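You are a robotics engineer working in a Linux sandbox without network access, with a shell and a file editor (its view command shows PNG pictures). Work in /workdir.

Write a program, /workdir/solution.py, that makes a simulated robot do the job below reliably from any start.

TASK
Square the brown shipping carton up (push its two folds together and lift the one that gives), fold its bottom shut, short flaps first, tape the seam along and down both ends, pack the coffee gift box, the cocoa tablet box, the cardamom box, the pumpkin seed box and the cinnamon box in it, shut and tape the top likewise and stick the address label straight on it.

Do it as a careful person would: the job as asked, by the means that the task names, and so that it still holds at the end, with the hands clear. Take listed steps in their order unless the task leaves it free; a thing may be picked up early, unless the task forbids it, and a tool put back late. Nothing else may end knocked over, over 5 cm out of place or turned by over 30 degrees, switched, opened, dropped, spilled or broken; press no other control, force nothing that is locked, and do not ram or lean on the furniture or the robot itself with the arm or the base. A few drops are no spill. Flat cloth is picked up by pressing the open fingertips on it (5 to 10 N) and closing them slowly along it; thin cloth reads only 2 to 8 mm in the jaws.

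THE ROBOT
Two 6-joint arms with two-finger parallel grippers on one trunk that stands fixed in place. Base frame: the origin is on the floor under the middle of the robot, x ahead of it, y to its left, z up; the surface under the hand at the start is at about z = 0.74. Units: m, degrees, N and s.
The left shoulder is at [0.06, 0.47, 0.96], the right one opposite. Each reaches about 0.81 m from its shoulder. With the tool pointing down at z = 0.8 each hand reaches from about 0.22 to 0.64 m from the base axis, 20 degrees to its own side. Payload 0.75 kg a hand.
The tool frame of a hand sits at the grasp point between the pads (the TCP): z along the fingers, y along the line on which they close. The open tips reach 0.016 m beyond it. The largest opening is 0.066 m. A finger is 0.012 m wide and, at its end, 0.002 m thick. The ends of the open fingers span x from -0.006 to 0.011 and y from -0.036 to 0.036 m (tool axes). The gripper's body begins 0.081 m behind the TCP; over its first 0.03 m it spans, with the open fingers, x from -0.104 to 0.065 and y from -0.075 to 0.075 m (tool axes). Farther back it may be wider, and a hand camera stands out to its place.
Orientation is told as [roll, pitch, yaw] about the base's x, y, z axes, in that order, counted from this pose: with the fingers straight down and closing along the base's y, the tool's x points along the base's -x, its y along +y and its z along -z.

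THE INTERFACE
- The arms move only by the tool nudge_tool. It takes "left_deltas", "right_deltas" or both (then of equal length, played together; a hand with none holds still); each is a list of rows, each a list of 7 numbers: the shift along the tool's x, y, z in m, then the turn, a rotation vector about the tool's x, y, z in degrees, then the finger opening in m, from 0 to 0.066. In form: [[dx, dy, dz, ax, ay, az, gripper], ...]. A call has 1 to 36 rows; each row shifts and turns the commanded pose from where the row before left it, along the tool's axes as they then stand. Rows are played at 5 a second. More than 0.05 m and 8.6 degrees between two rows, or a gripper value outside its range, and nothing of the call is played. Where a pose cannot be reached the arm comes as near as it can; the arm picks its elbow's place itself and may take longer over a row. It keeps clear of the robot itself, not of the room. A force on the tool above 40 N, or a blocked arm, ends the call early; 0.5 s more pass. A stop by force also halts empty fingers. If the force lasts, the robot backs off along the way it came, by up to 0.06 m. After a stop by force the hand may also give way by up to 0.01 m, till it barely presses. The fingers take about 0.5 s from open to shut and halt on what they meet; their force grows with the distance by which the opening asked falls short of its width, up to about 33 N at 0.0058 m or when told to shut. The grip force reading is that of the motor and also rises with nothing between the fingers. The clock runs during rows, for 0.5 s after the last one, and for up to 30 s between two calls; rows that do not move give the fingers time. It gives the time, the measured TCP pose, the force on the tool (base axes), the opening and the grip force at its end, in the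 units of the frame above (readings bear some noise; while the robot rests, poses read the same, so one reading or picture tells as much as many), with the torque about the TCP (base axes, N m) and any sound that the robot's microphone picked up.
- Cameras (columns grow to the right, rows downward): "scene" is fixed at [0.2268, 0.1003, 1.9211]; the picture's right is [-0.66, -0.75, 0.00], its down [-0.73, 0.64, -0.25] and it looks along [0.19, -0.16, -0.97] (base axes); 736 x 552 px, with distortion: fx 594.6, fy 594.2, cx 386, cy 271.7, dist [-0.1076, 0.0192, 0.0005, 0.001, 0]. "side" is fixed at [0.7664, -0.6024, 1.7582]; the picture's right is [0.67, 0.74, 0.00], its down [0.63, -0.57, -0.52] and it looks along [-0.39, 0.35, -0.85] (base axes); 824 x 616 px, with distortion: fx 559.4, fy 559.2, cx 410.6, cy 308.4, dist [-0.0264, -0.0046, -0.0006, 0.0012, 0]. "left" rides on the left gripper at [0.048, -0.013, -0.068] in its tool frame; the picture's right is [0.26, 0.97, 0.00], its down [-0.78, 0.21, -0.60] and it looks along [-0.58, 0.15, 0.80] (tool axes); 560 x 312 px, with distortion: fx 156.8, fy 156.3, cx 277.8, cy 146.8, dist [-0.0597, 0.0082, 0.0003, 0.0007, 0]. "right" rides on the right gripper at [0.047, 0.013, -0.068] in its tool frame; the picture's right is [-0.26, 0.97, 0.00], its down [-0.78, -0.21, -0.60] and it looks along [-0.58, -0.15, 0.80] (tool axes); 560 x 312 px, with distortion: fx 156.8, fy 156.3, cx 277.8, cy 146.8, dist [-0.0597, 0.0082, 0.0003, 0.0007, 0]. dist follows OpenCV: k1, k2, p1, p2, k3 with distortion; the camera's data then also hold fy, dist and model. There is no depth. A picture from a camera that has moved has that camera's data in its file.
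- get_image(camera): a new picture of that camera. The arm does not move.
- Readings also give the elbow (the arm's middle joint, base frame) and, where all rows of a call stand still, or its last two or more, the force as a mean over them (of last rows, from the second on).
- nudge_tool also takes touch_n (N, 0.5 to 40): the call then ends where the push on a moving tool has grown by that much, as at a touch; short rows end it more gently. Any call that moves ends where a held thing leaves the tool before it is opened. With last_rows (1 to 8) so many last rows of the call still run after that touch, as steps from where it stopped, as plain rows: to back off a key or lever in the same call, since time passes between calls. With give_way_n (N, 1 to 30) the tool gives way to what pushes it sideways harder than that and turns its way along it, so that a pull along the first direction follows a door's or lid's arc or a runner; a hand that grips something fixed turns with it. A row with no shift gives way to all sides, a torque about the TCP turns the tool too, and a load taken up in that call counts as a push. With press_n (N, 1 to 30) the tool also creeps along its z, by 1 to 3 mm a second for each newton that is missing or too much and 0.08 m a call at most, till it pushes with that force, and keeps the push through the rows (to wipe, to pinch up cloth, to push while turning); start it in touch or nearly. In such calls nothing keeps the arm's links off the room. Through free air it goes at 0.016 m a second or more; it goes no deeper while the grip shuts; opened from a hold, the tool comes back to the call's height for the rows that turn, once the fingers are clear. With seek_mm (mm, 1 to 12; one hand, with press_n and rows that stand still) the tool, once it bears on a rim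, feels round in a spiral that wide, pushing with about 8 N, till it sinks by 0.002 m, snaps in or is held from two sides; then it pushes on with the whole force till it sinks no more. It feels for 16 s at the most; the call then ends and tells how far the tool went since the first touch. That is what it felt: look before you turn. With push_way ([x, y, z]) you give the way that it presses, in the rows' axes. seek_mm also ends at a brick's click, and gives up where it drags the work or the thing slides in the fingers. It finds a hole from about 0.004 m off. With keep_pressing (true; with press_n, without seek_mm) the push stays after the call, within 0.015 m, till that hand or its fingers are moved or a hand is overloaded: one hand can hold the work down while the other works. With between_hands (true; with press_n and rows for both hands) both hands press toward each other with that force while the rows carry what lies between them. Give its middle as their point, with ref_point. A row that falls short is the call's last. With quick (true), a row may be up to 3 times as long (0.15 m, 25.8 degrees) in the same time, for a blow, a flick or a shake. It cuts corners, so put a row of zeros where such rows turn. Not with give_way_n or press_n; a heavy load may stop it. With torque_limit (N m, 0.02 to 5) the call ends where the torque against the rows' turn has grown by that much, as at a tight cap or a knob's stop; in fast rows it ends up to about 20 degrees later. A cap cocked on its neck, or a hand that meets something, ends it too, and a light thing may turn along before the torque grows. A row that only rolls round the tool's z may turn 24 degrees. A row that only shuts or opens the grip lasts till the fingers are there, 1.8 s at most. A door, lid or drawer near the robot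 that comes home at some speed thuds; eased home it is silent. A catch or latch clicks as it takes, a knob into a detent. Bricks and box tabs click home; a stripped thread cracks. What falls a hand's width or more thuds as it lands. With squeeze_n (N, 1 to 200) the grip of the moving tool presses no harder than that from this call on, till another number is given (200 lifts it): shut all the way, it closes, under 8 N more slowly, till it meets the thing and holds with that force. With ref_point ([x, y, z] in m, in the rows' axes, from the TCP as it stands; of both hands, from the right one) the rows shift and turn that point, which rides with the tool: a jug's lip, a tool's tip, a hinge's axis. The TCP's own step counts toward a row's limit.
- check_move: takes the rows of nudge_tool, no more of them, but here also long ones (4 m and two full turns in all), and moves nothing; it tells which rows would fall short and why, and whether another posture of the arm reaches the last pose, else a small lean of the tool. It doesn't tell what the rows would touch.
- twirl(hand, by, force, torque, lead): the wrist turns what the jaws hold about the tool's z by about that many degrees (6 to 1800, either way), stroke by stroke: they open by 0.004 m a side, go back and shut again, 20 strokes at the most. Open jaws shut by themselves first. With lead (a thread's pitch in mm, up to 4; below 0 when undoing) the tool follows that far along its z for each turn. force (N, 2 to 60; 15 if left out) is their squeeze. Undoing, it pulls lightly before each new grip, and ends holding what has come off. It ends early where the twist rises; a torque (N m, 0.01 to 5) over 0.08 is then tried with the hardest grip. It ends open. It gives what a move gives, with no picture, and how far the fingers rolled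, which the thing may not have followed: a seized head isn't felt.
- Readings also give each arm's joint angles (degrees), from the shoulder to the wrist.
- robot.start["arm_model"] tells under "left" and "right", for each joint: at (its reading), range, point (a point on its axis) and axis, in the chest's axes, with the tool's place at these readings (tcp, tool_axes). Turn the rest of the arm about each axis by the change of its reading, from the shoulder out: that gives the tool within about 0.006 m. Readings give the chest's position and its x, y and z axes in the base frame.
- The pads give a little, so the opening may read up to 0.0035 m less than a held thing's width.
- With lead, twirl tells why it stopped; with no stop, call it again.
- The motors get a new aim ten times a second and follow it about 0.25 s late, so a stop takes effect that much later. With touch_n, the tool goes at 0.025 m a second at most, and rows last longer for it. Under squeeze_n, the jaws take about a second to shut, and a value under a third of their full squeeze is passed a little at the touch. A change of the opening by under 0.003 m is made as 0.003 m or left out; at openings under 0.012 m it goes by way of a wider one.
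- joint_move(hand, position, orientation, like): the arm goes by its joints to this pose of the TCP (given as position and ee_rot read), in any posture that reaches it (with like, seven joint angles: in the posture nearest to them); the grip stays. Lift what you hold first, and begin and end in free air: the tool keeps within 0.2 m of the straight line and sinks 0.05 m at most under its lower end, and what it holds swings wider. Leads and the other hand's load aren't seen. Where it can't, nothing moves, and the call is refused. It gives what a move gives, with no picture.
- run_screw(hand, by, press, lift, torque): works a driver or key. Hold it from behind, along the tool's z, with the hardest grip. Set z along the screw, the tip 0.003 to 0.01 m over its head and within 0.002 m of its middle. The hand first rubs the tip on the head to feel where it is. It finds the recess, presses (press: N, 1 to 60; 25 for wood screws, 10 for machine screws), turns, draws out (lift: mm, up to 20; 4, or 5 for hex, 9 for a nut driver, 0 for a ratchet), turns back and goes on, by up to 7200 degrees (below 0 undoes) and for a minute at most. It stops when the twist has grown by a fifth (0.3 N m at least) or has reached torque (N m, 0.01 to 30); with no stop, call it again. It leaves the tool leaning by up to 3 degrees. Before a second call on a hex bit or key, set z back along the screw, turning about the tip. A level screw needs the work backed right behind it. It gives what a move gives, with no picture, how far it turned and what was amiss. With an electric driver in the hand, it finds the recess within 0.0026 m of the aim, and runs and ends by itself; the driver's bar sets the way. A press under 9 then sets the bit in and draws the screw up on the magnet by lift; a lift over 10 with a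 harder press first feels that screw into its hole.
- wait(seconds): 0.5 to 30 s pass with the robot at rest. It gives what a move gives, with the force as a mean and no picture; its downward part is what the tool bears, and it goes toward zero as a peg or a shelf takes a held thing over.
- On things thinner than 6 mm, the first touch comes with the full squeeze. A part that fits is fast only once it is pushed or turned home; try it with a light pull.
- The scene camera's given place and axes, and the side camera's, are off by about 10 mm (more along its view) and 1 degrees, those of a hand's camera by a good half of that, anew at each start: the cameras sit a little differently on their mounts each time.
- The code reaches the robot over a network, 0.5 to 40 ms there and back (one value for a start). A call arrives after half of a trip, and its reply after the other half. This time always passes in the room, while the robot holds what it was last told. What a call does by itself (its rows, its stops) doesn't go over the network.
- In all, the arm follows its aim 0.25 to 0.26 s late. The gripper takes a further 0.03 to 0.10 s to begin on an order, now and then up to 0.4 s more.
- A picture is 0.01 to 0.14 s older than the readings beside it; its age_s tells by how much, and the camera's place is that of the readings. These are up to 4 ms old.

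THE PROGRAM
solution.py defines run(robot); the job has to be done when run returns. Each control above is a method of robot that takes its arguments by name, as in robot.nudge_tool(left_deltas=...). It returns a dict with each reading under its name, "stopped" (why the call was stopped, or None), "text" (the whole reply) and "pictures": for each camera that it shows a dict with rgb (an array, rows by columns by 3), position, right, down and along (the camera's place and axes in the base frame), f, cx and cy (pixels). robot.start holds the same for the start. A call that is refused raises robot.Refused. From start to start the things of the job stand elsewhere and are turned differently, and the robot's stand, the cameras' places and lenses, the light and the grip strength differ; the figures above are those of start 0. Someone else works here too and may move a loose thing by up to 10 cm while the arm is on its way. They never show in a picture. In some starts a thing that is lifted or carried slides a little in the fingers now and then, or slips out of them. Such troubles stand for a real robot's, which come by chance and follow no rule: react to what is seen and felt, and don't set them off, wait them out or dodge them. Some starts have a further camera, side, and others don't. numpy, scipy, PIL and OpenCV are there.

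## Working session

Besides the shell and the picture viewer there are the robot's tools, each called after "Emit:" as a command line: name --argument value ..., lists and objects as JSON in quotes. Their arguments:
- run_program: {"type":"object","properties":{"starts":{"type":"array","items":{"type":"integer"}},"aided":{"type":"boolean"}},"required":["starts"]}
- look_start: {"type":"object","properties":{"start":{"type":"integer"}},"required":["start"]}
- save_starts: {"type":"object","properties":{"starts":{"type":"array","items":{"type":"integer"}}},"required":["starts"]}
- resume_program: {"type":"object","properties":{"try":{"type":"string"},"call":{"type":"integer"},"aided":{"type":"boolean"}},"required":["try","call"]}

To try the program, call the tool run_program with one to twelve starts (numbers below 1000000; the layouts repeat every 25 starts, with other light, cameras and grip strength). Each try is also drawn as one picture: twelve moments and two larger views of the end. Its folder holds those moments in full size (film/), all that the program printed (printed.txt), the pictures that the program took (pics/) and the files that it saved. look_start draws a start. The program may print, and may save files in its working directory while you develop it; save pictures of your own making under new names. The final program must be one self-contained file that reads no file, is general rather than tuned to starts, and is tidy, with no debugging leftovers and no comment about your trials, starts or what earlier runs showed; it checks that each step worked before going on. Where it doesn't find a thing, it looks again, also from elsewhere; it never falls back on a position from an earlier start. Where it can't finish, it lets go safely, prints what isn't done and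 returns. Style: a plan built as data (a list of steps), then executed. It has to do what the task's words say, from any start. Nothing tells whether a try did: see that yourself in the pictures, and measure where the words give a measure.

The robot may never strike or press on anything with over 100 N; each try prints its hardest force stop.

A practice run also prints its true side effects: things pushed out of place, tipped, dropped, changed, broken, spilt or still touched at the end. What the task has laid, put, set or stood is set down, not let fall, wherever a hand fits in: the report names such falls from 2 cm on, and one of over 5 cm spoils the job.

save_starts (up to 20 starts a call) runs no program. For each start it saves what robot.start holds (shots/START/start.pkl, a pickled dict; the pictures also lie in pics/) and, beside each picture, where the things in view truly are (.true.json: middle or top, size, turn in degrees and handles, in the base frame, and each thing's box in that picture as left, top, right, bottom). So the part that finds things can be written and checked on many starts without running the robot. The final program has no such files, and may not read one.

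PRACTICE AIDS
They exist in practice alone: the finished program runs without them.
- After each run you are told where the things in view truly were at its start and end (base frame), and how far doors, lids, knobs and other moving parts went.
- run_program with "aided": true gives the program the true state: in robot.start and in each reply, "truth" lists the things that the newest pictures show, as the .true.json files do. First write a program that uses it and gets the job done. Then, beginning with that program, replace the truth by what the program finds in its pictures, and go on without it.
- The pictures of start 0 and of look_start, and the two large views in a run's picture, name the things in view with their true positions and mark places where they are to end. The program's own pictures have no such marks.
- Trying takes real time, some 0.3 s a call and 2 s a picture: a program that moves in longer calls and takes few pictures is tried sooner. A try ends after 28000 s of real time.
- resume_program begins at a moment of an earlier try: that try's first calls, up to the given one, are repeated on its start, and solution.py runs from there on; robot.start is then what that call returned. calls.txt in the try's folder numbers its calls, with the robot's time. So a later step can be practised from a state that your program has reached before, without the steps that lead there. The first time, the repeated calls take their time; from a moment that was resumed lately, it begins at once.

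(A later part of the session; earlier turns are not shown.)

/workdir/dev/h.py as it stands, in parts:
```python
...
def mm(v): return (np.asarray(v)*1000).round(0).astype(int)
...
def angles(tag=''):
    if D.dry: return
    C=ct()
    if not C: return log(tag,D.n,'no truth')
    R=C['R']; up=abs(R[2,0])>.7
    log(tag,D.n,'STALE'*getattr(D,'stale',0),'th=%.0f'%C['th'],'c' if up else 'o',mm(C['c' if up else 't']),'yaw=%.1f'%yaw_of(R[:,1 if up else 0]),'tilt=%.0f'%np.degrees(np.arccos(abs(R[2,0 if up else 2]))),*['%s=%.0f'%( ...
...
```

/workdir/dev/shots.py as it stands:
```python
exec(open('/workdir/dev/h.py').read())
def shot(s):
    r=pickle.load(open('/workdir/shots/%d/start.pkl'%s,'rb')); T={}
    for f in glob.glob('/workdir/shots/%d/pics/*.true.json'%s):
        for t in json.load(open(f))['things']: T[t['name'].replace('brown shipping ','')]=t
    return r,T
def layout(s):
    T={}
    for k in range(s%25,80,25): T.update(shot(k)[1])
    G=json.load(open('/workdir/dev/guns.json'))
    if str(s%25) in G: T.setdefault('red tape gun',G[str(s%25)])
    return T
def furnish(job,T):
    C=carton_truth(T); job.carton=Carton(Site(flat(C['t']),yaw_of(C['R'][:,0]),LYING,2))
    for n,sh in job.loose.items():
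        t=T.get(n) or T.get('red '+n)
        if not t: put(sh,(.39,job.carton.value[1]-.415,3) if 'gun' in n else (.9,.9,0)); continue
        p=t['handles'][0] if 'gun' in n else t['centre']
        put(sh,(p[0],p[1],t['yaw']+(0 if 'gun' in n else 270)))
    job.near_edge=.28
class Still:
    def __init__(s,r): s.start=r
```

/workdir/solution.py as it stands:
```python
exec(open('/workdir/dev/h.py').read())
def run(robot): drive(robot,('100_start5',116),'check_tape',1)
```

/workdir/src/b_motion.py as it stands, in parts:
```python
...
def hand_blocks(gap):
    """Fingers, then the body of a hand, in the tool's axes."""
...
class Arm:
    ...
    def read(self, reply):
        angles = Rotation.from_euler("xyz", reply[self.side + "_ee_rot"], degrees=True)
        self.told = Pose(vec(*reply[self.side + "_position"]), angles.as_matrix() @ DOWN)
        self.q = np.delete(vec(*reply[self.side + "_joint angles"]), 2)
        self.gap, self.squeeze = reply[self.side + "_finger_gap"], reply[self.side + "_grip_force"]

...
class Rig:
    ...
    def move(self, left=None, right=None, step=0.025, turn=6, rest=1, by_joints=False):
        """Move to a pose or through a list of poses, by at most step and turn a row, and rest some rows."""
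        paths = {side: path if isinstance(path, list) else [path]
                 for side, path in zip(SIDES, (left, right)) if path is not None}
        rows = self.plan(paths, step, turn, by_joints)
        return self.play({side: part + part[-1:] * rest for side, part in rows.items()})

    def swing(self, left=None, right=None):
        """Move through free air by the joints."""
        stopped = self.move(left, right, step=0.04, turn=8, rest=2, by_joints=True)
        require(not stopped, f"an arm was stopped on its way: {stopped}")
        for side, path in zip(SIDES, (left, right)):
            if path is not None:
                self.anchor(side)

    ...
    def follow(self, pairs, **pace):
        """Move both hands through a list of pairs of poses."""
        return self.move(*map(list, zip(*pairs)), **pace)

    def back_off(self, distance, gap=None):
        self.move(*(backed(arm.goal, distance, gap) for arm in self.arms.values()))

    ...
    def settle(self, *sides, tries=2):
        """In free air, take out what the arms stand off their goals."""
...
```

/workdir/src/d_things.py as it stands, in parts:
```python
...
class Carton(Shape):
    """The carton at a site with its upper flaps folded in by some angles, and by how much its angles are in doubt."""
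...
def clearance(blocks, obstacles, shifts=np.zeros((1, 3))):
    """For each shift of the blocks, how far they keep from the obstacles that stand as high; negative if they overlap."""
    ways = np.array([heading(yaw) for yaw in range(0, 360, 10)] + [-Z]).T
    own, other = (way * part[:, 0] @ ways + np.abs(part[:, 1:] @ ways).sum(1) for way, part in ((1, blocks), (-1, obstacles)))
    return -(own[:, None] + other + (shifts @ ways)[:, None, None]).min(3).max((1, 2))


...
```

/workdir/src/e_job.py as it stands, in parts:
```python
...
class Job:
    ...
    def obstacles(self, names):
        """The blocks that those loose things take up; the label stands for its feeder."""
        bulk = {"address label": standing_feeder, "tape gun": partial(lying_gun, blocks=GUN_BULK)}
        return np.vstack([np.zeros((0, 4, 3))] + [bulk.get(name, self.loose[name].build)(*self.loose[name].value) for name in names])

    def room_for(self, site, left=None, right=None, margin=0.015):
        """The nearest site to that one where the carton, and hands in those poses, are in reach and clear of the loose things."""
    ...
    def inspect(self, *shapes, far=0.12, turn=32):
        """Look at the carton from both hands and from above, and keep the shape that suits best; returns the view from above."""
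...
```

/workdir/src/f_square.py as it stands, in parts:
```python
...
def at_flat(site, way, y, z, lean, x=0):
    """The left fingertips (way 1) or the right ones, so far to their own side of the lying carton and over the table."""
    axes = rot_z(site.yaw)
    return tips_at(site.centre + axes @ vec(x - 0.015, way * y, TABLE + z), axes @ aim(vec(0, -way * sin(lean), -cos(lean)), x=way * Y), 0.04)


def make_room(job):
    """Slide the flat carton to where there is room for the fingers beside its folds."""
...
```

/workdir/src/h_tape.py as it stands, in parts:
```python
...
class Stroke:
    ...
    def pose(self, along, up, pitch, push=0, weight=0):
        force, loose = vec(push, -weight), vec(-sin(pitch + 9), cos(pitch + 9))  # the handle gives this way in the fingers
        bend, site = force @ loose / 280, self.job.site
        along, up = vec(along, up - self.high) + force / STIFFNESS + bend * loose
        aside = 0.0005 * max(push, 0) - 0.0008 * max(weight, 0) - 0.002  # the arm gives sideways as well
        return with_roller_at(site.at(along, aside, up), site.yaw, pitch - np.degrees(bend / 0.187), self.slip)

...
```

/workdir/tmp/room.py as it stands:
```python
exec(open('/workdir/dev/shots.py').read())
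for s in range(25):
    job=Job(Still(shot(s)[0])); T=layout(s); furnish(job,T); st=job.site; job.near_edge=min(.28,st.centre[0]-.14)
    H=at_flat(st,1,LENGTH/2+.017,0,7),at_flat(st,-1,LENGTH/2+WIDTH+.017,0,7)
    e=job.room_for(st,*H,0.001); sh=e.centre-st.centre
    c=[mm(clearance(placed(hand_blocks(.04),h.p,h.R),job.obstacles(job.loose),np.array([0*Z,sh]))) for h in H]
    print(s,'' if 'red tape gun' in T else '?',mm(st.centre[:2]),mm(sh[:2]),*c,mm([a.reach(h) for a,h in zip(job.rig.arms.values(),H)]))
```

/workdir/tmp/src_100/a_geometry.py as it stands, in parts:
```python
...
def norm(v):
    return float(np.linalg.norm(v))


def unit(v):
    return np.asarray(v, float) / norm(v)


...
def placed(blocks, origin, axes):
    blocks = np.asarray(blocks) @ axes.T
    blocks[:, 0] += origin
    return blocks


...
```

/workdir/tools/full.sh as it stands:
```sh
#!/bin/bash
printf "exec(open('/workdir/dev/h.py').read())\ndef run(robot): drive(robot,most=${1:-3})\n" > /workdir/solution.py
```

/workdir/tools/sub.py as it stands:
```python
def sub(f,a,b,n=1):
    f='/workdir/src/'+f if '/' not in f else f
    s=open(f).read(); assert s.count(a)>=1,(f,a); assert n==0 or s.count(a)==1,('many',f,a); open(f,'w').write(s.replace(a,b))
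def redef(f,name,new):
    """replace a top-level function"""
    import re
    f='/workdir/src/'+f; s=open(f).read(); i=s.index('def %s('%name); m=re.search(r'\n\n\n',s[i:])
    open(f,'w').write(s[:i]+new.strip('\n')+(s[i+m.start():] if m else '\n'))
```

```bash
cd /workdir; python tools/brief.py 100 8; grep -n -A22 "MARK.*open_carton" runs/100_start2/log.txt | cut -c1-200 | head -60; ls runs/100_start2 | head -50; cat src/d_things.py | head -170
```

```text
== 100_start0
  @ take_gun 119
      seen 119 [424 -32] [156 92 90 90 90 90] err [-3 1] yaw -0.3 th 0.2 match 0.90
     lid 82 0.9954268
     lid 78 0.9954928
     done 0s 119 th=92 c [427 -33 876] yaw=156.6 bb=90 fb=90 lb=92 rb=92 lag [6 -5 33] [-1 0 -1]
      confirm 125 tape hand 0.81
      over 125 tape [388 -453] 5 err [5 -2] 0.3 match 0.79
     shut 130 roller in hand [177 28 -4] turn [0.1 0.5 -0.5] gap 0.0217 lag [0 1 -1] [3 26 115 0 38 -171]
     TROUBLE 130 take_gun the right arm cannot follow the way to [0.46 -0.45 0.91]
     at 130 th=92 c [427 -33 876] yaw=156.6 bb=90 fb=90 lb=92 rb=92 lag [5 -6 32] [0 1 -1]
    confirm 456 addr hand 0.48; rub_label:REACH 494; label 0.95 [-3 39] -0.50; The carton is done | last rub_label
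== 100_start1
   tape_seam:SND 156 snap rip;  orange [0.06 0.88 0.85 0.87 0.85 0.83 0.81 0.75] 1.0;  orange [-0.04 0.01 0.34 0.39 0.41 0.37] 1.0; tape_seam:SND 403 snap rip;  orange [0.02 0.85 0.83 0.8 0.8 0.79 0.74 0.68] 1.0;  orange [0.01 -0.05 -0.02 0. 0.12 0.62] 1.0
  @ check_tape 441
     over 436 roller in hand [191 27 10] turn [-0.3 -1.9 0.8] gap 0.0218 lag [0 1 0] [-30 27 106 73 109 -163]
     laid 438 roller in hand [196 28 -5] turn [0.1 0.7 -0.1] gap 0.0218 lag [0 2 -2] [6 39 89 2 54 -170]
     done 0s 441 STALE th=92 c [415 -45 792] yaw=-21.7 fb=90 lb=90 bt=90 ft=90 lt=90 rt=90 lag [-4 0 1] [-1 1 1]
      seen 442 [413 -44] [158 88 90 90 90 90] err [-2 1] yaw -0.1 th -3.8 match 0.90
      orange [0.02 0.85 0.83 0.8 0.8 0.79 0.74 0.68] 1.0
      orange [1.05 1.05 1.07 1.05 0.39 0.88] 0.83
      orange [0.01 -0.05 -0.02 0. 0.12 0.62] 1.0
     TROUBLE 446 check_tape the tape does not run down both ends
     at 446 STALE th=92 c [415 -45 792] yaw=-21.8 lb=90 rb=90 ft=90 lt=90 rt=90 lag [-1 1 3] [-1 1 2]
    orange [0.62 0.52 0.1 0.01 0.09 0.5 ] 1.0
  @ check_tape 533
     over 528 roller in hand [190 27 13] turn [-0.5 -2.7 0.9] gap 0.0218 lag [-1 0 0] [-30 26 106 73 108 -163]
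     laid 530 roller in hand [196 28 -4] turn [0.1 0.6 -0.2] gap 0.0218 lag [-2 2 -2] [6 41 85 2 55 -171]
     done 0s 533 STALE th=92 c [417 -52 792] yaw=-22.3 fb=90 lb=90 bt=90 ft=90 lt=90 rt=90 lag [1 -4 0] [-3 0 1]
      seen 534 [415 -51] [157 88 90 90 90 90] err [-2 1] yaw -0.3 th -3.6 match 0.86
      orange [0.84 0.85 0.83 0.82 0.79 0.78 0.75 0.7 ] 1.0
      orange [1.05 1.05 1.07 1.06 0.38 0.87] 0.83
      orange [0.62 0.52 0.1 0.01 0.09 0.5 ] 1.0
     TROUBLE 538 check_tape the tape does not run down both ends
     at 538 STALE th=92 c [417 -52 792] yaw=-22.3 lb=90 rb=90 ft=90 lt=90 rt=90 lag [4 -2 2] [-1 -1 3]
   tape_seam:SND 589 snap rip; label 0.95 [-1 40] 1.22; The carton is done | last rub_label
== 100_start2
   open_carton:STOP 37 row 12 (right hand):  45 N 
  @ open_carton 31
      confirm 4 coco scene 0.00
      gauge [5 -4] -0.13 edge 0.222 tape [5 2] 0.6 addr [0 -2] 0.0 coff [2 2] 0.5 card [-1 -3] -0.5 pump [-1 1] 0.6 cinn [-3 3] 0.3 coco [1 -1] -0.6
      left [-0.3 -0.3 0.3 0.3 0.3 1.1] [7 -5 -2] [0. 0.3] [-9 4 11]
      right [-0.7 -1. 0.4 1.2 -1.5 4.6] [-3 -3 -5] [0.2 0.5] [6 0 0]
     done 15s 31 STALE th=2 o [371 85 742] yaw=17.3 lag [-2 -1 4] [-1 1 0]
     STOP 37 stopped in row 12 (right hand): the force on the tool passed its limit at 45 N (the readin
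     push 39 | [331 177 759] lag [2 -2 7] F [0 2 -6] | [434 -171 753] lag [5 -1 8] F [-2 -2 1]
     TROUBLE 39 open_carton the fingers have slipped over the carton's folds
     at 39 th=2 o [373 89 744] yaw=16.2 tilt=1 lag [2 -2 7] [5 -1 8]
   open_carton:STOP 64 row 13 (right hand):  46 N ; tape_seam:SND 174 snap rip;  orange [0.86 0.09 0.02 0.67 0.84 0.82 0.8 0.75] 1.0
  @ check_tape 211
     done 1s 199 th=92 c [430 -31 876] yaw=158.6 bb=90 fb=90 lb=92 rb=92 lag [-1 0 -3] [1 -4 4]
     over 206 roller in hand [184 31 4] turn [-0.1 -0.8 1.3] gap 0.0218 lag [0 0 0] [-14 21 115 81 99 -162]
     laid 208 roller in hand [188 30 -3] turn [0.1 0.6 -0.2] gap 0.0218 lag [-2 -1 -1] [28 27 113 -2 42 -154]
     done 0s 211 STALE th=92 c [430 -31 876] yaw=158.7 bb=90 fb=90 lb=92 rb=92 lag [-2 -2 -2] [2 0 1]
      seen 212 [428 -29] [159 92 90 90 90 90] err [-2 2] yaw -0.1 th 0.5 match 0.91
      orange [0.86 0.09 0.02 0.67 0.84 0.82 0.8 0.75] 1.0
     TROUBLE 212 check_tape the seam is not taped all along
     at 212 STALE th=92 c [430 -31 876] yaw=158.7 bb=90 fb=90 lb=92 rb=92 lag [-2 -2 -2] [2 0 1]
   tape_seam:SND 266 snap rip;  orange [0.85 0.11 0.02 0.65 0.85 0.83 0.8 0.76] 1.0
  @ check_tape 304
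     done 1s 291 th=92 c [435 -34 876] yaw=159.6 bb=90 fb=90 lb=92 rb=92 lag [0 2 -2] [-3 -5 2]
     over 299 roller in hand [184 30 6] turn [-0.3 -1.8 1. ] gap 0.0218 lag [-1 1 1] [-14 22 114 81 100 -161]
     laid 301 roller in hand [187 31 -5] turn [0.2 0.8 0. ] gap 0.0218 lag [-2 0 -2] [27 28 112 -1 43 -155]
     done 0s 304 STALE th=92 c [435 -34 876] yaw=159.7 bb=90 fb=90 lb=92 rb=92 lag [-2 -3 -3] [1 1 1]
      seen 305 [433 -32] [160 92 90 90 90 90] err [-2 2] yaw 0.0 th 0.4 match 0.93
      orange [0.85 0.11 0.02 0.65 0.85 0.83 0.8 0.76] 1.0
     TROUBLE 305 check_tape the seam is not taped all along
     at 305 STALE th=92 c [435 -34 876] yaw=159.7 bb=90 fb=90 lb=92 rb=92 lag [-2 -3 -3] [1 1 1]
    | last let_go
== 100_start5
  @ check_tape 196
      181 want [139 12] 52 true [139 12 -2] al 54 ax [-3 0] lag [7 3 -1] slid [-6 1] 0.6 fl 90 52 rips 0
     done 1s 183 th=90 c [425 -27 876] yaw=161.8 bb=53 fb=52 lb=90 rb=92 lag [1 0 -6] [3 4 -4]
     over 191 roller in hand [201 30 11] turn [-0.5 -3.1 0.6] gap 0.0218 lag [0 0 0] [-7 25 110 83 97 -162]
     laid 193 roller in hand [203 31 -6] turn [0.2 1. 0.4] gap 0.0218 lag [-3 1 -3] [27 40 87 1 53 -156]
     done 0s 196 STALE th=88 c [479 -80 876] yaw=-176.1 bb=53 fb=52 lb=90 rb=92 lag [-3 -1 2] [-1 0 1]
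      seen 197 [456 -28] [161 92 90 90 90 90] err [-23 53] yaw -23.2 th 4.5 match 0.18
     TROUBLE 197 check_tape the seam is not taped all along
     at 197 STALE th=88 c [479 -80 876] yaw=-176.1 bb=53 fb=52 lb=90 rb=92 lag [-3 -1 2] [-1 0 1]
   take_gun:STOP 222 row 3 (right hand):  51 N ; take_gun:STOP 223 row 5 (right hand):  52 N 
  @ take_gun 215
     lid 114 0.9963392
     done 1s 215 th=92 c [485 -85 876] yaw=-176.4 bb=90 fb=84 lb=91 rb=92 lag [3 -4 34] [1 -1 0]
      confirm 221 tape hand 0.84
      over 221 tape [459 -253] 4 err [5 0] 1.2 match 0.84
     STOP 222 stopped in row 3 (right hand): the force on the tool passed its limit at 51 N (the reading
     STOP 223 stopped in row 5 (right hand): the force on the tool passed its limit at 52 N (the reading
     shut 225 roller in hand [162 54 92] turn [-0.6 -3.9 3.4] gap 0.0 lag [0 -2 -1] [26 35 79 2 61 -160]
     TROUBLE 225 take_gun the gun's handle is not between the fingers
     at 225 th=92 c [485 -84 876] yaw=-176.3 bb=86 fb=79 lb=90 rb=92 ft=3 lag [5 -5 40] [0 -2 -1]
   take_gun:STOP 256 row 4 (right hand):  45 N ; take_gun:STOP 257 row 7 (right hand):  45 N 
  @ take_gun 249
     lid 117 0.9994656
     done 1s 249 th=92 c [489 -89 876] yaw=-174.9 bb=90 fb=83 lb=90 rb=92 lag [0 -7 35] [-2 3 1]
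      confirm 255 tape hand 0.86
      over 255 tape [459 -255] 4 err [5 0] 1.0 match 0.86
     STOP 256 stopped in row 4 (right hand): the force on the tool passed its limit at 45 N (the reading
     STOP 257 stopped in row 7 (right hand): the force on the tool passed its limit at 45 N (the reading
     shut 259 roller in hand [162 55 93] turn [-0.8 -5.1 1.8] gap 0.0 lag [0 -1 0] [27 34 80 1 59 -158]
     TROUBLE 259 take_gun the gun's handle is not between the fingers
     at 259 th=92 c [489 -79 876] yaw=-174.9 bb=86 fb=76 lb=90 rb=91 lag [2 -7 40] [0 -1 0]
   let_go:REACH 263 | last let_go
13:MARK 31 open_carton
14-STOP 37 stopped in row 12 (right hand): the force on the tool passed its limit at 45 N (the readin
15-push 39 | [331 177 759] lag [ 2 -2  7] F [ 0  2 -6] | [ 434 -171  753] lag [ 5 -1  8] F [-2 -2  1]
16-TROUBLE 39 open_carton the fingers have slipped over the carton's folds
17-at 39  th=2 o [373  89 744] yaw=16.2 tilt=1 lag [ 2 -2  7] [ 5 -1  8]
18-PRINT Trouble: the fingers have slipped over the carton's folds
19-MARK 39 let_go
20-done 0s 48 STALE th=2 o [377  88 743] yaw=13.8 tilt=0 lag [-3 -1  3] [-1 -3 -1]
21-MARK 48 review
22-  seen 52 [377  88] [14  2  0  0  0  0] err [0 0] yaw 0.0 th -0.1 match 0.91 0.87 0.88
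23-  seen 52 [377  88] [14  2  0  0  0  0] err [0 0] yaw 0.0 th -0.1 match 0.91 0.87 0.87
24-  seen 52 [377  88] [14  2  0  0  0  0] err [0 0] yaw 0.0 th -0.0 match 0.91 0.87 0.88
25-done 3s 53 STALE th=2 o [377  88 742] yaw=13.8 tilt=0 lag [-1 -1  1] [ 1 -3 -1]
26:MARK 53 open_carton
27-push 61 | [334 202 741] lag [ -5  16 -10] F [-7 22 -2] | [ 435 -199  745] lag [ 15 -26  -1] F [  4 -24  -3]
28-lift 62 | [336 202 741] lag [-3 11 -8] F [-3 11  3] | [ 430 -187  809] lag [ 12 -20   0] F [  2 -16  -3]
29-wide 63 | [403  79 795] lag [ 0  7 -4] F [-11  15   5] | [ 467 -171  911] lag [ 4 -1 21] F [-10  -9  12]
30-wide 63  th=98 o [443 -35 771] yaw=12.2 tilt=14 lag [ 0  7 -4] [ 4 -1 21]
31-STOP 64 stopped in row 13 (right hand): the force on the tool passed its limit at 46 N (the readin
32-  seen 71 [438   3] [11 30  0  0  0  0] err [0 0] yaw -0.2 th 0.3 match 0.70 0.85 0.78
33-  seen 71 [438   3] [11 30  0  0  0  0] err [0 0] yaw -0.2 th 0.3 match 0.70 0.85 0.78
34-  confirm 71 tape scene 0.60
35-done 2s 71  th=29 o [438   2 742] yaw=11.3 tilt=0 lag [-3  2  6] [-5 -3  8]
36-MARK 71 stand_carton_up
37-pinch 0.0026 74  th=21 o [463  24 799] yaw=11.9 tilt=26 bb=-6 lag [-3  2  7] [-1 -1 -6]
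38-hang [330 -20   0] 75  th=46 c [322 -15 898] yaw=102.8 tilt=2 bb=-5 lag [-2  2  7] [ 1 -2 -2]
39-up 0.011 78  th=46 c [322 -19 877] yaw=103.9 tilt=1 bb=-5 lag [-2  2  7] [ 2 -2  5]
40-  seen 84 [287  82] [105  43   3  -1  -7   4] err [-32 103] yaw 0.9 th -3.0 match 0.29 0.16 0.05
41-  seen 84 [320 -18] [104  46   0  -4   1  -1] err [0 2] yaw -0.1 th 0.5 match 0.59 0.43 0.40
42-  seen 84 [370  87] [13 31  0  0  0  0] err [ 50 108] yaw 89.2 th -14.3 match 0.19 0.00 0.03
43-done 2s 84  th=46 c [319 -20 876] yaw=103.8 tilt=0 bb=-3 lag [-2  2  7] [ 1 -1 -2]
44-MARK 84 square_carton
45-stage 88  th=88 c [410 -15 890] yaw=92.7 tilt=1 bb=-3 lag [0 2 0] [ 1 -3 -3]
46-stage 89  th=135 c [410 -16 888] yaw=90.6 tilt=2 bb=-3 lag [-3 -2 -1] [ 6 -3 -5]
47-stage 90  th=90 c [411 -15 887] yaw=92.0 tilt=1 bb=-3 lag [ 1  1 -5] [ 0 -3 -3]
48-  seen 97 [413 -13] [92 90  1 -6  2  0] err [-2  1] yaw 0.1 th 0.3 match 0.76 0.58 0.45
calls.txt
film
film.png
fit052.jpg
fit071.jpg
fit084.jpg
fit097.jpg
fit115.jpg
fit128.jpg
fit140.jpg
fit144.jpg
fit159.jpg
fit177.jpg
fit212.jpg
fit217.jpg
fit230.jpg
fit236.jpg
fit251.jpg
fit269.jpg
fit305.jpg
lib.py
log.txt
marks.pkl
pics
printed.txt
replies.pkl
solution.py
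tape212.jpg
tape305.jpg


# --------------------------------------------------------------------------- the things of the job

LENGTH, WIDTH, FLAP, SHEET = 0.24, 0.17, 0.085, 0.0035  # the carton
LONG_HINGE, SHORT_HINGE = 0.051, 0.047  # from the middle of its walls
LYING = TABLE + SHEET / 2  # the level of the front wall while the carton lies on it
ON_FLAPS = TABLE + LONG_HINGE + FLAP  # the level of the walls' middle, as the carton stands
ON_END = TABLE + (LENGTH + SHEET) / 2
ON_BOTTOM = TABLE + LONG_HINGE + SHEET / 2
UP, SHORTS_IN, SHUT = (0, 0, 0, 0), (0, 0, 90, 90), (90, 90, 90, 90)  # the front, back, right and left upper flaps
Box = namedtuple("Box", "size colour")  # the colour is the mean of its top
BOXES = {"coffee gift box": Box((0.1, 0.054, 0.04), (-0.1, -0.33, -0.08)),
         "cardamom box": Box((0.07, 0.046, 0.03), (-0.18, -0.16, 0.07)),
         "pumpkin seed box": Box((0.075, 0.048, 0.032), (0.12, -0.47, 0.28)),
         "cinnamon box": Box((0.09, 0.04, 0.028), (0.42, -0.42, 0.11)),
         "cocoa tablet box": Box((0.095, 0.052, 0.036), (0.37, -0.3, -0.17))}
PLATE = span((-0.3, -0.7, TABLE), (0.185, 0.7, 0.83))  # on which the arms stand
LOOSE = (0.03, 0.03, 10)  # how far a thing may be off the place where it is looked for


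def carton_blocks(opening, bottom_flaps=(0,) * 4, top_flaps=(0,) * 4):
    """Walls and flaps about the front wall's middle: x toward the top, y along that wall and z toward the back wall."""
    side = vec(0, -cos(opening), sin(opening))
    walls = ((0 * Y, Y, LENGTH, LONG_HINGE), (WIDTH * side, -Y, LENGTH, LONG_HINGE),
             ((WIDTH * side - LENGTH * Y) / 2, -side, WIDTH, SHORT_HINGE),
             ((WIDTH * side + LENGTH * Y) / 2, side, WIDTH, SHORT_HINGE))
    blocks = []
    for (middle, along, length, hinge), *angles in zip(walls, bottom_flaps, top_flaps):
        inward = vec(0, -along[2], along[1])
        blocks.append([middle, hinge * X, length / 2 * along, SHEET / 2 * inward])
        for way, angle in zip((-X, X), angles):
            out, face = way * cos(angle) + inward * sin(angle), inward * cos(angle) - way * sin(angle)
            blocks.append([middle + hinge * way + FLAP / 2 * out, FLAP / 2 * out, (length / 2 - 0.002) * along,
                           SHEET / 2 * face])
    return np.array(blocks)


def placed_carton(level, x, y, yaw, opening, *upper_flaps):
    if level == LYING:
        return placed(carton_blocks(opening), vec(x, y, level), rot_z(yaw))
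    along, across = heading(yaw), heading(yaw - 90)
    front = vec(x, y, level) - WIDTH / 2 * heading(yaw + opening - 180)
    axes = np.column_stack([-along, -Z, across] if level == ON_END else [-Z, along, across])
    return placed(carton_blocks(opening, upper_flaps, SHUT if level == ON_BOTTOM else UP), front, axes)


class Site(namedtuple("Site", "centre yaw level opening", defaults=(90,))):
    """Where the carton is; as it stands, 'along' runs with its seam and 'across' toward its back wall."""
    along = property(lambda self: heading(self.yaw))
    across = property(lambda self: heading(self.yaw + self.opening - 180))

    def at(self, along, across, up):
        return self.centre + along * self.along + across * self.across + (self.level + up) * Z


class Carton(Shape):
    """The carton at a site with its upper flaps folded in by some angles, and by how much its angles are in doubt."""
    site = property(lambda self: Site(self.centre, self.yaw, self.level, self.value[3]))
    flaps = property(lambda self: self.value[4:])

    def __init__(self, site, flaps=UP, wall_doubt=3, flap_doubt=4):
        self.level, lies = site.level, site.level == LYING
        super().__init__(partial(placed_carton, site.level), ("card", "table" if lies else "not card"),
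                         (*site.centre[:2], site.yaw, site.opening, *flaps), (*LOOSE, wall_doubt, *[0 if lies else flap_doubt] * 4))


def clearance(blocks, obstacles, shifts=np.zeros((1, 3))):
    """For each shift of the blocks, how far they keep from the obstacles that stand as high; negative if they overlap."""
    ways = np.array([heading(yaw) for yaw in range(0, 360, 10)] + [-Z]).T
    own, other = (way * part[:, 0] @ ways + np.abs(part[:, 1:] @ ways).sum(1) for way, part in ((1, blocks), (-1, obstacles)))
    return -(own[:, None] + other + (shifts @ ways)[:, None, None]).min(3).max((1, 2))


def disc_blocks(centre, radius, half_height):
    return [block(centre, rot_z(turn), (radius * cos(11.25), radius * sin(11.25), half_height))
            for turn in np.arange(0, 180, 22.5)]


# The tape gun about the middle of its handle: x toward the roller, z along the roll's axis.
GUN_REDS = np.array([span((-0.062, -0.01, -0.0135), (0.062, 0.01, 0.0135)), *disc_blocks(vec(0.1245, 0.024, 0.023), 0.0385, 0.001)])
GUN_TAPE = np.array([span((0.17, -0.04, -0.023), (0.23, -0.014, 0.027)), *disc_blocks(vec(0.2313, -0.031, 0.002), 0.019, 0.025),
                     *disc_blocks(vec(0.1275, 0.024, 0.002), 0.052, 0.025)])
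GUN_BULK = np.array([GUN_REDS[0], span((0.07, -0.028, -0.029), (0.178, 0.076, 0.029)), span((0.178, -0.04, -0.029), (0.242, 0.01, 0.029))])
GUN_LEVEL = TABLE + 0.029


def lying_gun(x, y, yaw, blocks=GUN_REDS):
    return placed(blocks, vec(x, y, GUN_LEVEL), rot_z(yaw))


def lying_box(size, x, y, yaw):
    return block(vec(x, y, TABLE + size[2] / 2), rot_z(yaw), vec(*size) / 2)[None]


def lying_label(x, y, yaw, z=0.815):
    return block(vec(x, y, z), rot_z(yaw), (0.057, 0.038, 0.0002))[None]


def standing_feeder(x, y, yaw):
    return placed([span((-0.085, -0.06, 0), (0.033, 0.06, 0.075))], vec(x, y, TABLE), rot_z(yaw))


def put(shape, place):
    shape.value[:len(place)] = shape.prior[:len(place)] = place


def around(shape, far, step, turn, turn_step):
    """Places (x, y, yaw) within some distance and angle of the shape's."""
    near = np.arange(-far, far + step / 2, step)
    return shape.value[:3] + grid(near, near, np.arange(-turn, turn + turn_step / 2, turn_step))


def turned(spots, yaws):
    return np.c_[np.repeat(spots[:, :2], len(yaws), axis=0), np.tile(yaws, len(spots))]


def top_colours(view, box, places):
    """For each place, the colours that the view has where the box's top would be."""
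    top = box.blocks[0]
    face = grid(np.linspace(-0.85, 0.85, 13), np.linspace(-0.8, 0.8, 7)) @ top[1:3] @ rot_z(box.yaw) + (top[0, 2] + top[3, 2]) * Z
    soft = cv2.GaussianBlur(view.colours, (0, 0), 0.003 * view.focal[0] / norm(view.eye - top[0]))
    return view.sample(soft, view.project(laid(face, places)))


def search(view, shape, places, grain, colour=None):
    """Put the shape at that one of the places which suits the view best, and fit it there; returns its match."""
    if not len(places):
        return 0
    scores = likelihoods(view, shape, places, grain)
    if colour:
        scores -= 0.02 * np.minimum((((top_colours(view, shape, places).mean(1) - colour) / (0.07, 0.07, 0.2)) ** 2).sum(1), 40)
    put(shape, places[np.argmax(scores)])
    return match(fit([(view, shape)], [shape], (8, 4, 3)))


def recognise(view, box, look, places):
    """Put the box near that one of the places where its top looks most as it did from above; returns how much alike, up to 1."""
    if not len(places):
        return 0
    for step in (0.003, 0.001, 0.001):
        colours = top_colours(view, box, places)
        seen, known = colours - colours.mean(1, keepdims=True), look - look.mean(0)
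        alike = (seen * known).sum((1, 2)) / np.sqrt((seen ** 2).sum((1, 2)) * (known ** 2).sum() + 1e-3)
        if not view.arm:
            alike *= ramp(np.linalg.norm((colours - look).mean(1)[:, :2], axis=1), 0.4, 0.08)
        put(box, places[np.argmax(alike)])
        places = around(box, 2 * step, step, 2000 * step, 1000 * step)
    return max(alike.max(), 0) ** 2


def spots_of(view, taken, near_edge, colour, z, step=0.008):
    """Points at the height z over the table, round which the view has the colour and none of the blocks taken."""
    spots = grid(np.arange(near_edge + 0.01, 0.78, step), np.arange(-0.7, 0.7, step), [z])
    spots = spots[evidence(view, colour, spots[:, None] + grid([-0.007, 0, 0.007], [-0.007, 0, 0.007], [0])) > 0.7]
    spots = spots[evidence(view, "table", spots[:, None] + [0.1 * heading(yaw) for yaw in range(0, 360, 20)]) > 0.25]
    return spots[~covers(np.vstack(taken), view.eye, spots - view.eye)]


def table_edge(view):
    """The x at which the table begins."""
    xs = np.arange(0.4, 0.18, -0.002)
    blue = view.sample(view.shade("table"), view.project(grid(xs, np.arange(-0.55, 0.55, 0.02), [TABLE]).reshape(len(xs), -1, 3)))
    return xs[np.argmax(np.append(blue.mean(1)[:-1] < 0.15, True))]
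```

```bash
cd /workdir; cat tools/sub.py; cat > tmp/e.py <<'EOF'
exec(open('/workdir/tools/sub.py').read())
redef('f_square','make_room','''def make_room(job):
    """Slide the flat carton away from a thing that leaves the fingers no room beside its folds."""
    rig, start = job.rig, job.site

    def site_for_fingers(out):
        return job.room_for(start, at_flat(start, 1, LENGTH / 2 + out, 0, 7), at_flat(start, -1, LENGTH / 2 + WIDTH + out, 0, 7), 0)

    def pressing(site, z):
        return at_flat(site, 1, 0.06, z, 5), at_flat(site, -1, 0.16, z, 5)

    if start.level != LYING or start.opening > 5 or norm(site_for_fingers(-0.01).centre - start.centre) < 0.005:
        return
    end = site_for_fingers(0.017)
    rig.swing(PARKED, PARKED)
    rig.swing(*pressing(start, 0.12))
    rig.move(*pressing(start, 0.03))
    rig.settle()
    beyond = end._replace(centre=end.centre + 0.008 * unit(end.centre - start.centre))
    rig.follow([pressing(start, -0.002), pressing(beyond, -0.002), pressing(end, 0.03)], step=0.005)
    rig.back_off(0.12)
    job.inspect(Carton(end, wall_doubt=0))
    angles('slid to %s' % mm(end.centre))
''')
EOF
python tmp/e.py; sed -i 's/H=at_flat(st,1,LENGTH\/2+.017,0,7),at_flat(st,-1,LENGTH\/2+WIDTH+.017,0,7)/H=at_flat(st,1,LENGTH\/2-.01,0,7),at_flat(st,-1,LENGTH\/2+WIDTH-.01,0,7)/; s/0.001); sh/0); sh/' tmp/room.py; python tmp/room.py | awk '{printf "%s | ", $0} END {print ""}' | tr -s ' '; tools/full.sh 3
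```

```text
def sub(f,a,b,n=1):
    f='/workdir/src/'+f if '/' not in f else f
    s=open(f).read(); assert s.count(a)>=1,(f,a); assert n==0 or s.count(a)==1,('many',f,a); open(f,'w').write(s.replace(a,b))
def redef(f,name,new):
    """replace a top-level function"""
    import re
    f='/workdir/src/'+f; s=open(f).read(); i=s.index('def %s('%name); m=re.search(r'\n\n\n',s[i:])
    open(f,'w').write(s[:i]+new.strip('\n')+(s[i+m.start():] if m else '\n'))
0 [470 -35] [0 0] [39 39] [6 6] [540 415] | 1 [441 17] [0 0] [14 14] [43 43] [485 406] | 2 [366 89] [ 0 40] [36 1] [-21 3] [359 465] | 3 ? [470 15] [0 0] [33 33] [9 9] [508 434] | 4 [367 116] [0 0] [10 10] [1 1] [335 513] | 5 [498 154] [ 0 10] [7 1] [-2 8] [455 540] | 6 ? [399 30] [0 0] [7 7] [18 18] [436 402] | 7 [520 -35] [-10 10] [7 2] [ 6 18] [578 463] | 8 ? [463 56] [0 0] [28 28] [9 9] [478 444] | 9 [496 37] [0 0] [-3 -3] [-2 -2] [509 484] | 10 ? [470 15] [10 0] [-3 1] [9 9] [508 434] | 11 [347 177] [0 0] [18 18] [35 35] [310 444] | 12 [470 165] [0 0] [10 10] [6 6] [430 514] | 13 [430 -30] [ 0 10] [7 7] [ 5 15] [542 300] | 14 ? [470 65] [0 0] [39 39] [9 9] [478 456] | 15 ? [470 115] [0 0] [13 13] [9 9] [452 483] | 16 ? [374 1] [0 0] [2 2] [24 24] [431 422] | 17 ? [491 42] [0 0] [-3 -3] [8 8] [515 446] | 18 ? [470 65] [0 0] [39 39] [9 9] [478 456] | 19 ? [475 89] [0 0] [46 46] [10 10] [459 497] | 20 [470 115] [0 0] [9 9] [6 6] [452 483] | 21 ? [470 165] [0 0] [-1 -1] [9 9] [430 514] | 22 [484 140] [ 0 -20] [-3 5] [32 13] [458 498] | 23 [470 15] [0 0] [0 0] [6 6] [508 434] | 24 [470 165] [0 0] [22 22] [6 6] [430 514] | Traceback (most recent call last):
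  File "/workdir/tmp/e.py", line 2, in <module>
    redef('f_square','make_room','''def make_room(job):
    ~~~~~^^^^^^^^^^^^^^^^^^^^^^^^^^^^^^^^^^^^^^^^^^^^^^
        """Slide the flat carton away from a thing that leaves the fingers no room beside its folds."""
        ^^^^^^^^^^^^^^^^^^^^^^^^^^^^^^^^^^^^^^^^^^^^^^^^^^^^^^^^^^^^^^^^^^^^^^^^^^^^^^^^^^^^^^^^^^^^^^^
    ...<19 lines>...
        angles('slid to %s' % mm(end.centre))
        ^^^^^^^^^^^^^^^^^^^^^^^^^^^^^^^^^^^^^
    ''')
    ^^^^
  File "<string>", line 7, in redef
FileNotFoundError: [Errno 2] No such file or directory: '/workdir/src/f_square'
```

```bash
cd /workdir; cat > tmp/e.py <<'EOF'
exec(open('/workdir/tools/sub.py').read())
redef('f_square.py','make_room','''def make_room(job):
    """Slide the flat carton away from a thing that leaves the fingers no room beside its folds."""
    rig, start = job.rig, job.site

    def beside(out):
        return at_flat(start, 1, LENGTH / 2 + out, 0, 7), at_flat(start, -1, LENGTH / 2 + WIDTH + out, 0, 7)

    def pressing(site, z):
        return at_flat(site, 1, 0.06, z, 5), at_flat(site, -1, 0.16, z, 5)

    hands = np.vstack([placed(hand_blocks(pose.gap), pose.p, pose.R) for pose in beside(-0.01)])
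    if start.level != LYING or start.opening > 5 or clearance(hands, job.obstacles(job.loose))[0] > -0.007:
        return
    end = job.room_for(start, *beside(0.017), 0)
    rig.swing(PARKED, PARKED)
    rig.swing(*pressing(start, 0.12))
    rig.move(*pressing(start, 0.03))
    rig.settle()
    beyond = end._replace(centre=end.centre + 0.008 * unit(end.centre - start.centre + 1e-9))
    rig.follow([pressing(start, -0.002), pressing(beyond, -0.002), pressing(end, 0.03)], step=0.005)
    rig.back_off(0.12)
    job.inspect(Carton(end, wall_doubt=0))
    angles('slid to %s' % mm(end.centre))
''')
EOF
python tmp/e.py; tools/full.sh 3; cat solution.py
```

```text
exec(open('/workdir/dev/h.py').read())
def run(robot): drive(robot,most=3)
```

Emit:
run_program --starts '[2,5,1]' --aided true

```text
start 2: the program ran to its end; ended at 1154 s after 475 calls; force stops 1, the hardest at 40 N; side effects: none; picture: runs/105_start2/film.png
truly, at the start (base frame, m): brown shipping carton middle [0.366, 0.089, 0.742], turned -73.0 degrees; coffee gift box middle [0.315, 0.504, 0.76], turned -21.0 degrees; brown shipping carton inside top [0.324, 0.075, 0.828], turned -73.0 degrees; cocoa tablet box middle [0.334, 0.319, 0.758], turned 65.0 degrees; cardamom box middle [0.447, 0.506, 0.755], turned 154.0 degrees; pumpkin seed box middle [0.375, -0.475, 0.756], turned 9.0 degrees; cinnamon box middle [0.662, -0.408, 0.754], turned -152.0 degrees; address label middle [0.55, 0.378, 0.815], turned -71.0 degrees; brown shipping carton left wall middle [0.356, 0.122, 0.749], turned to 2.0 degrees (shut 90.0, open 0.0); brown shipping carton left top flap middle [0.442, 0.149, 0.749], turned to 0.0 degrees (shut 90.0, open 0.0); brown shipping carton left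 bottom flap middle [0.27, 0.095, 0.749], turned to 0.0 degrees (shut 90.0, open 0.0); brown shipping carton front top flap middle [0.456, 0.117, 0.742], turned to 0.0 degrees (shut 90.0, open 0.0); brown shipping carton front bottom flap middle [0.277, 0.06, 0.742], turned to 0.0 degrees (shut 90.0, open 0.0); label feeder middle [0.575, 0.387, 0.777], turned -71.0 degrees
truly, at the end (base frame, m): brown shipping carton middle [0.389, -0.13, 0.792], turned 158.0 degrees; coffee gift box middle [0.457, -0.118, 0.767], turned 70.0 degrees; brown shipping carton inside top [0.422, -0.049, 0.748], turned 158.0 degrees; cocoa tablet box middle [0.354, -0.069, 0.765], turned 67.0 degrees; cardamom box middle [0.399, 0.008, 0.762], turned 70.0 degrees; pumpkin seed box middle [0.495, -0.028, 0.763], turned -111.0 degrees; cinnamon box middle [0.486, -0.036, 0.793], turned -113.0 degrees; address label middle [0.441, -0.015, 0.845], turned -112.0 degrees
truly, parts that move: brown shipping carton left wall turns from 90 (shut) to 0 (open) degrees: 2 at the start, 2 to 135 on the way, 92.1 at the end; brown shipping carton left top flap turns from 90 (shut) to 0 (open) degrees: 0 at the start, -1.4 to 106.7 on the way, 90 at the end; brown shipping carton left bottom flap turns from 90 (shut) to 0 (open) degrees: 0 at the start, -0.6 to 172 on the way, 89.7 at the end; brown shipping carton front top flap turns from 90 (shut) to 0 (open) degrees: 0 at the start, -5 to 90.3 on the way, 90.1 at the end; brown shipping carton front bottom flap turns from 90 (shut) to 0 (open) degrees: 0 at the start, -1.4 to 90.3 on the way, 90 at the end; brown shipping carton back top flap turns from 90 (shut) to 0 (open) degrees: 0 at the start, -1.6 to 90.3 on the way, 90.3 at the end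; brown shipping carton right top flap turns from 90 (shut) to 0 (open) degrees: -0 at the start, -0 to 110.4 on the way, 90 at the end; brown shipping carton back wall turns from 90 (shut) to 0 (open) degrees: 178 at the start, 45 to 178 on the way, 87.9 at the end

start 5: the program ran to its end; ended at 685 s after 288 calls; force stops 4, the hardest at 57 N; side effects: none; picture: runs/105_start5/film.png
truly, at the start (base frame, m): brown shipping carton middle [0.498, 0.154, 0.742], turned -87.0 degrees; coffee gift box middle [0.571, 0.541, 0.76], turned -14.0 degrees; brown shipping carton inside top [0.454, 0.152, 0.828], turned -87.0 degrees; cocoa tablet box middle [0.489, 0.349, 0.758], turned 142.0 degrees; cardamom box middle [0.39, 0.556, 0.755], turned 162.0 degrees; pumpkin seed box middle [0.459, -0.443, 0.756], turned 77.0 degrees; cinnamon box middle [0.622, -0.407, 0.754], turned 111.0 degrees; address label middle [0.63, 0.41, 0.815], turned -90.0 degrees; brown shipping carton back bottom flap middle [0.412, -0.02, 0.752], turned to 0.0 degrees (shut 90.0, open 0.0); brown shipping carton back wall middle [0.506, -0.016, 0.752], turned to 178.0 degrees (shut 90.0, open 0.0); brown shipping carton front bottom flap middle [0.404, 0.15, 0.742], turned to 0.0 degrees (shut 90.0, open 0.0); brown shipping carton left bottom flap middle [0.407, 0.185, 0.749], turned to 0.0 degrees (shut 90.0, open 0.0); brown shipping carton back top flap middle [0.599, -0.012, 0.752], turned to 0.0 degrees (shut 90.0, open 0.0); red tape gun middle [0.529, -0.228, 0.769], turned 5.0 degrees; brown shipping carton left wall middle [0.497, 0.189, 0.749], turned to 2.0 degrees (shut 90.0, open 0.0); brown shipping carton left top flap middle [0.587,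 0.193, 0.749], turned to 0.0 degrees (shut 90.0, open 0.0)
truly, at the end (base frame, m): brown shipping carton middle [0.367, -0.077, 0.792], turned 158.0 degrees; coffee gift box middle [0.438, -0.062, 0.767], turned -113.0 degrees; brown shipping carton inside top [0.399, 0.004, 0.748], turned 158.0 degrees; cocoa tablet box middle [0.531, 0.405, 0.758], turned 143.0 degrees; cardamom box middle [0.39, 0.556, 0.755], turned 162.0 degrees; pumpkin seed box middle [0.459, -0.443, 0.756], turned 77.0 degrees; cinnamon box middle [0.622, -0.407, 0.754], turned 111.0 degrees; address label middle [0.63, 0.41, 0.815], turned -90.0 degrees
truly, parts that move: brown shipping carton back bottom flap turns from 90 (shut) to 0 (open) degrees: 0 at the start, -4.3 to 90.4 on the way, 90.1 at the end; brown shipping carton back wall turns from 90 (shut) to 0 (open) degrees: 178 at the start, 45 to 178 on the way, 88 at the end; brown shipping carton front bottom flap turns from 90 (shut) to 0 (open) degrees: 0 at the start, -1.5 to 90.3 on the way, 90.2 at the end; brown shipping carton left bottom flap turns from 90 (shut) to 0 (open) degrees: 0 at the start, -0.4 to 172 on the way, 89.9 at the end; brown shipping carton back top flap turns from 90 (shut) to 0 (open) degrees: 0 at the start, -0.1 to 1.6 on the way, 1.2 at the end; brown shipping carton left wall turns from 90 (shut) to 0 (open) degrees: 2 at the start, 2 to 135 on the way, 92 at the end; brown shipping carton left top flap turns from 90 (shut) to 0 (open) degrees: 0 at the start, -1.3 to 1.2 on the way, 1.2 at the end; brown shipping carton front top flap turns from 90 (shut) to 0 (open) degrees: 0 at the start, -0.5 to 5.2 on the way, 1.4 at the end
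Trouble: the cocoa tablet box is not between the fingers
Trouble: the cocoa tablet box is not between the fingers
Trouble: the cocoa tablet box is not between the fingers

start 1: the program ran to its end; ended at 545 s after 232 calls; force stops 0; side effects: enc carton back bottom is still touched; picture: runs/105_start1/film.png
truly, at the start (base frame, m): brown shipping carton middle [0.441, 0.017, 0.742], turned -90.0 degrees; coffee gift box middle [0.525, 0.216, 0.76], turned -79.0 degrees; brown shipping carton inside top [0.396, 0.017, 0.828], turned -90.0 degrees; cocoa tablet box middle [0.59, 0.426, 0.758], turned 82.0 degrees; cardamom box middle [0.403, 0.319, 0.755], turned 40.0 degrees; pumpkin seed box middle [0.46, -0.545, 0.756], turned 85.0 degrees; cinnamon box middle [0.633, -0.53, 0.754], turned -90.0 degrees; address label middle [0.705, 0.259, 0.815], turned -93.0 degrees; brown shipping carton back bottom flap middle [0.346, -0.153, 0.752], turned to 0.0 degrees (shut 90.0, open 0.0); brown shipping carton left wall middle [0.441, 0.052, 0.749], turned to 2.0 degrees (shut 90.0, open 0.0); brown shipping carton right bottom flap middle [0.35, -0.188, 0.745], turned to -0.0 degrees (shut 90.0, open 0.0); brown shipping carton left bottom flap middle [0.351, 0.052, 0.749], turned to 0.0 degrees (shut 90.0, open 0.0); brown shipping carton back wall middle [0.44, -0.153, 0.752], turned to 178.0 degrees (shut 90.0, open 0.0); brown shipping carton left top flap middle [0.531, 0.051, 0.749], turned to 0.0 degrees (shut 90.0, open 0.0); brown shipping carton right wall middle [0.44, -0.189, 0.745], turned to 2.0 degrees (shut 90.0, open 0.0); brown shipping carton front bottom flap middle [0.347, 0.017, 0.742], turned to 0.0 degrees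 (shut 90.0, open 0.0)
truly, at the end (base frame, m): brown shipping carton middle [0.237, -0.048, 0.833], turned -176.0 degrees; coffee gift box middle [0.525, 0.216, 0.76], turned -79.0 degrees; brown shipping carton inside top [0.198, 0.038, 0.811], turned -176.0 degrees; cocoa tablet box middle [0.59, 0.426, 0.758], turned 82.0 degrees; cardamom box middle [0.403, 0.319, 0.755], turned 40.0 degrees; pumpkin seed box middle [0.46, -0.545, 0.756], turned 85.0 degrees; cinnamon box middle [0.633, -0.53, 0.754], turned -90.0 degrees; address label middle [0.705, 0.259, 0.815], turned -93.0 degrees
truly, parts that move: brown shipping carton back bottom flap turns from 90 (shut) to 0 (open) degrees: 0 at the start, -4.2 to 90.4 on the way, 89.9 at the end; brown shipping carton left wall turns from 90 (shut) to 0 (open) degrees: 2 at the start, 2 to 135 on the way, 92 at the end; brown shipping carton right bottom flap turns from 90 (shut) to 0 (open) degrees: -0 at the start, -0.1 to 172 on the way, 89.8 at the end; brown shipping carton left bottom flap turns from 90 (shut) to 0 (open) degrees: 0 at the start, -1.1 to 172 on the way, 90 at the end; brown shipping carton back wall turns from 90 (shut) to 0 (open) degrees: 178 at the start, 45 to 178 on the way, 88 at the end; brown shipping carton left top flap turns from 90 (shut) to 0 (open) degrees: 0 at the start, -1.3 to 0.9 on the way, 0.8 at the end; brown shipping carton right wall turns from 90 (shut) to 0 (open) degrees: 2 at the start, 2 to 135 on the way, 92 at the end; brown shipping carton front bottom flap turns from 90 (shut) to 0 (open) degrees: 0 at the start, -1.4 to 90.3 on the way, 90.2 at the end
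Trouble: the carton does not look as it should
Trouble: the carton does not look as it should
Trouble: the carton does not look as it should
```

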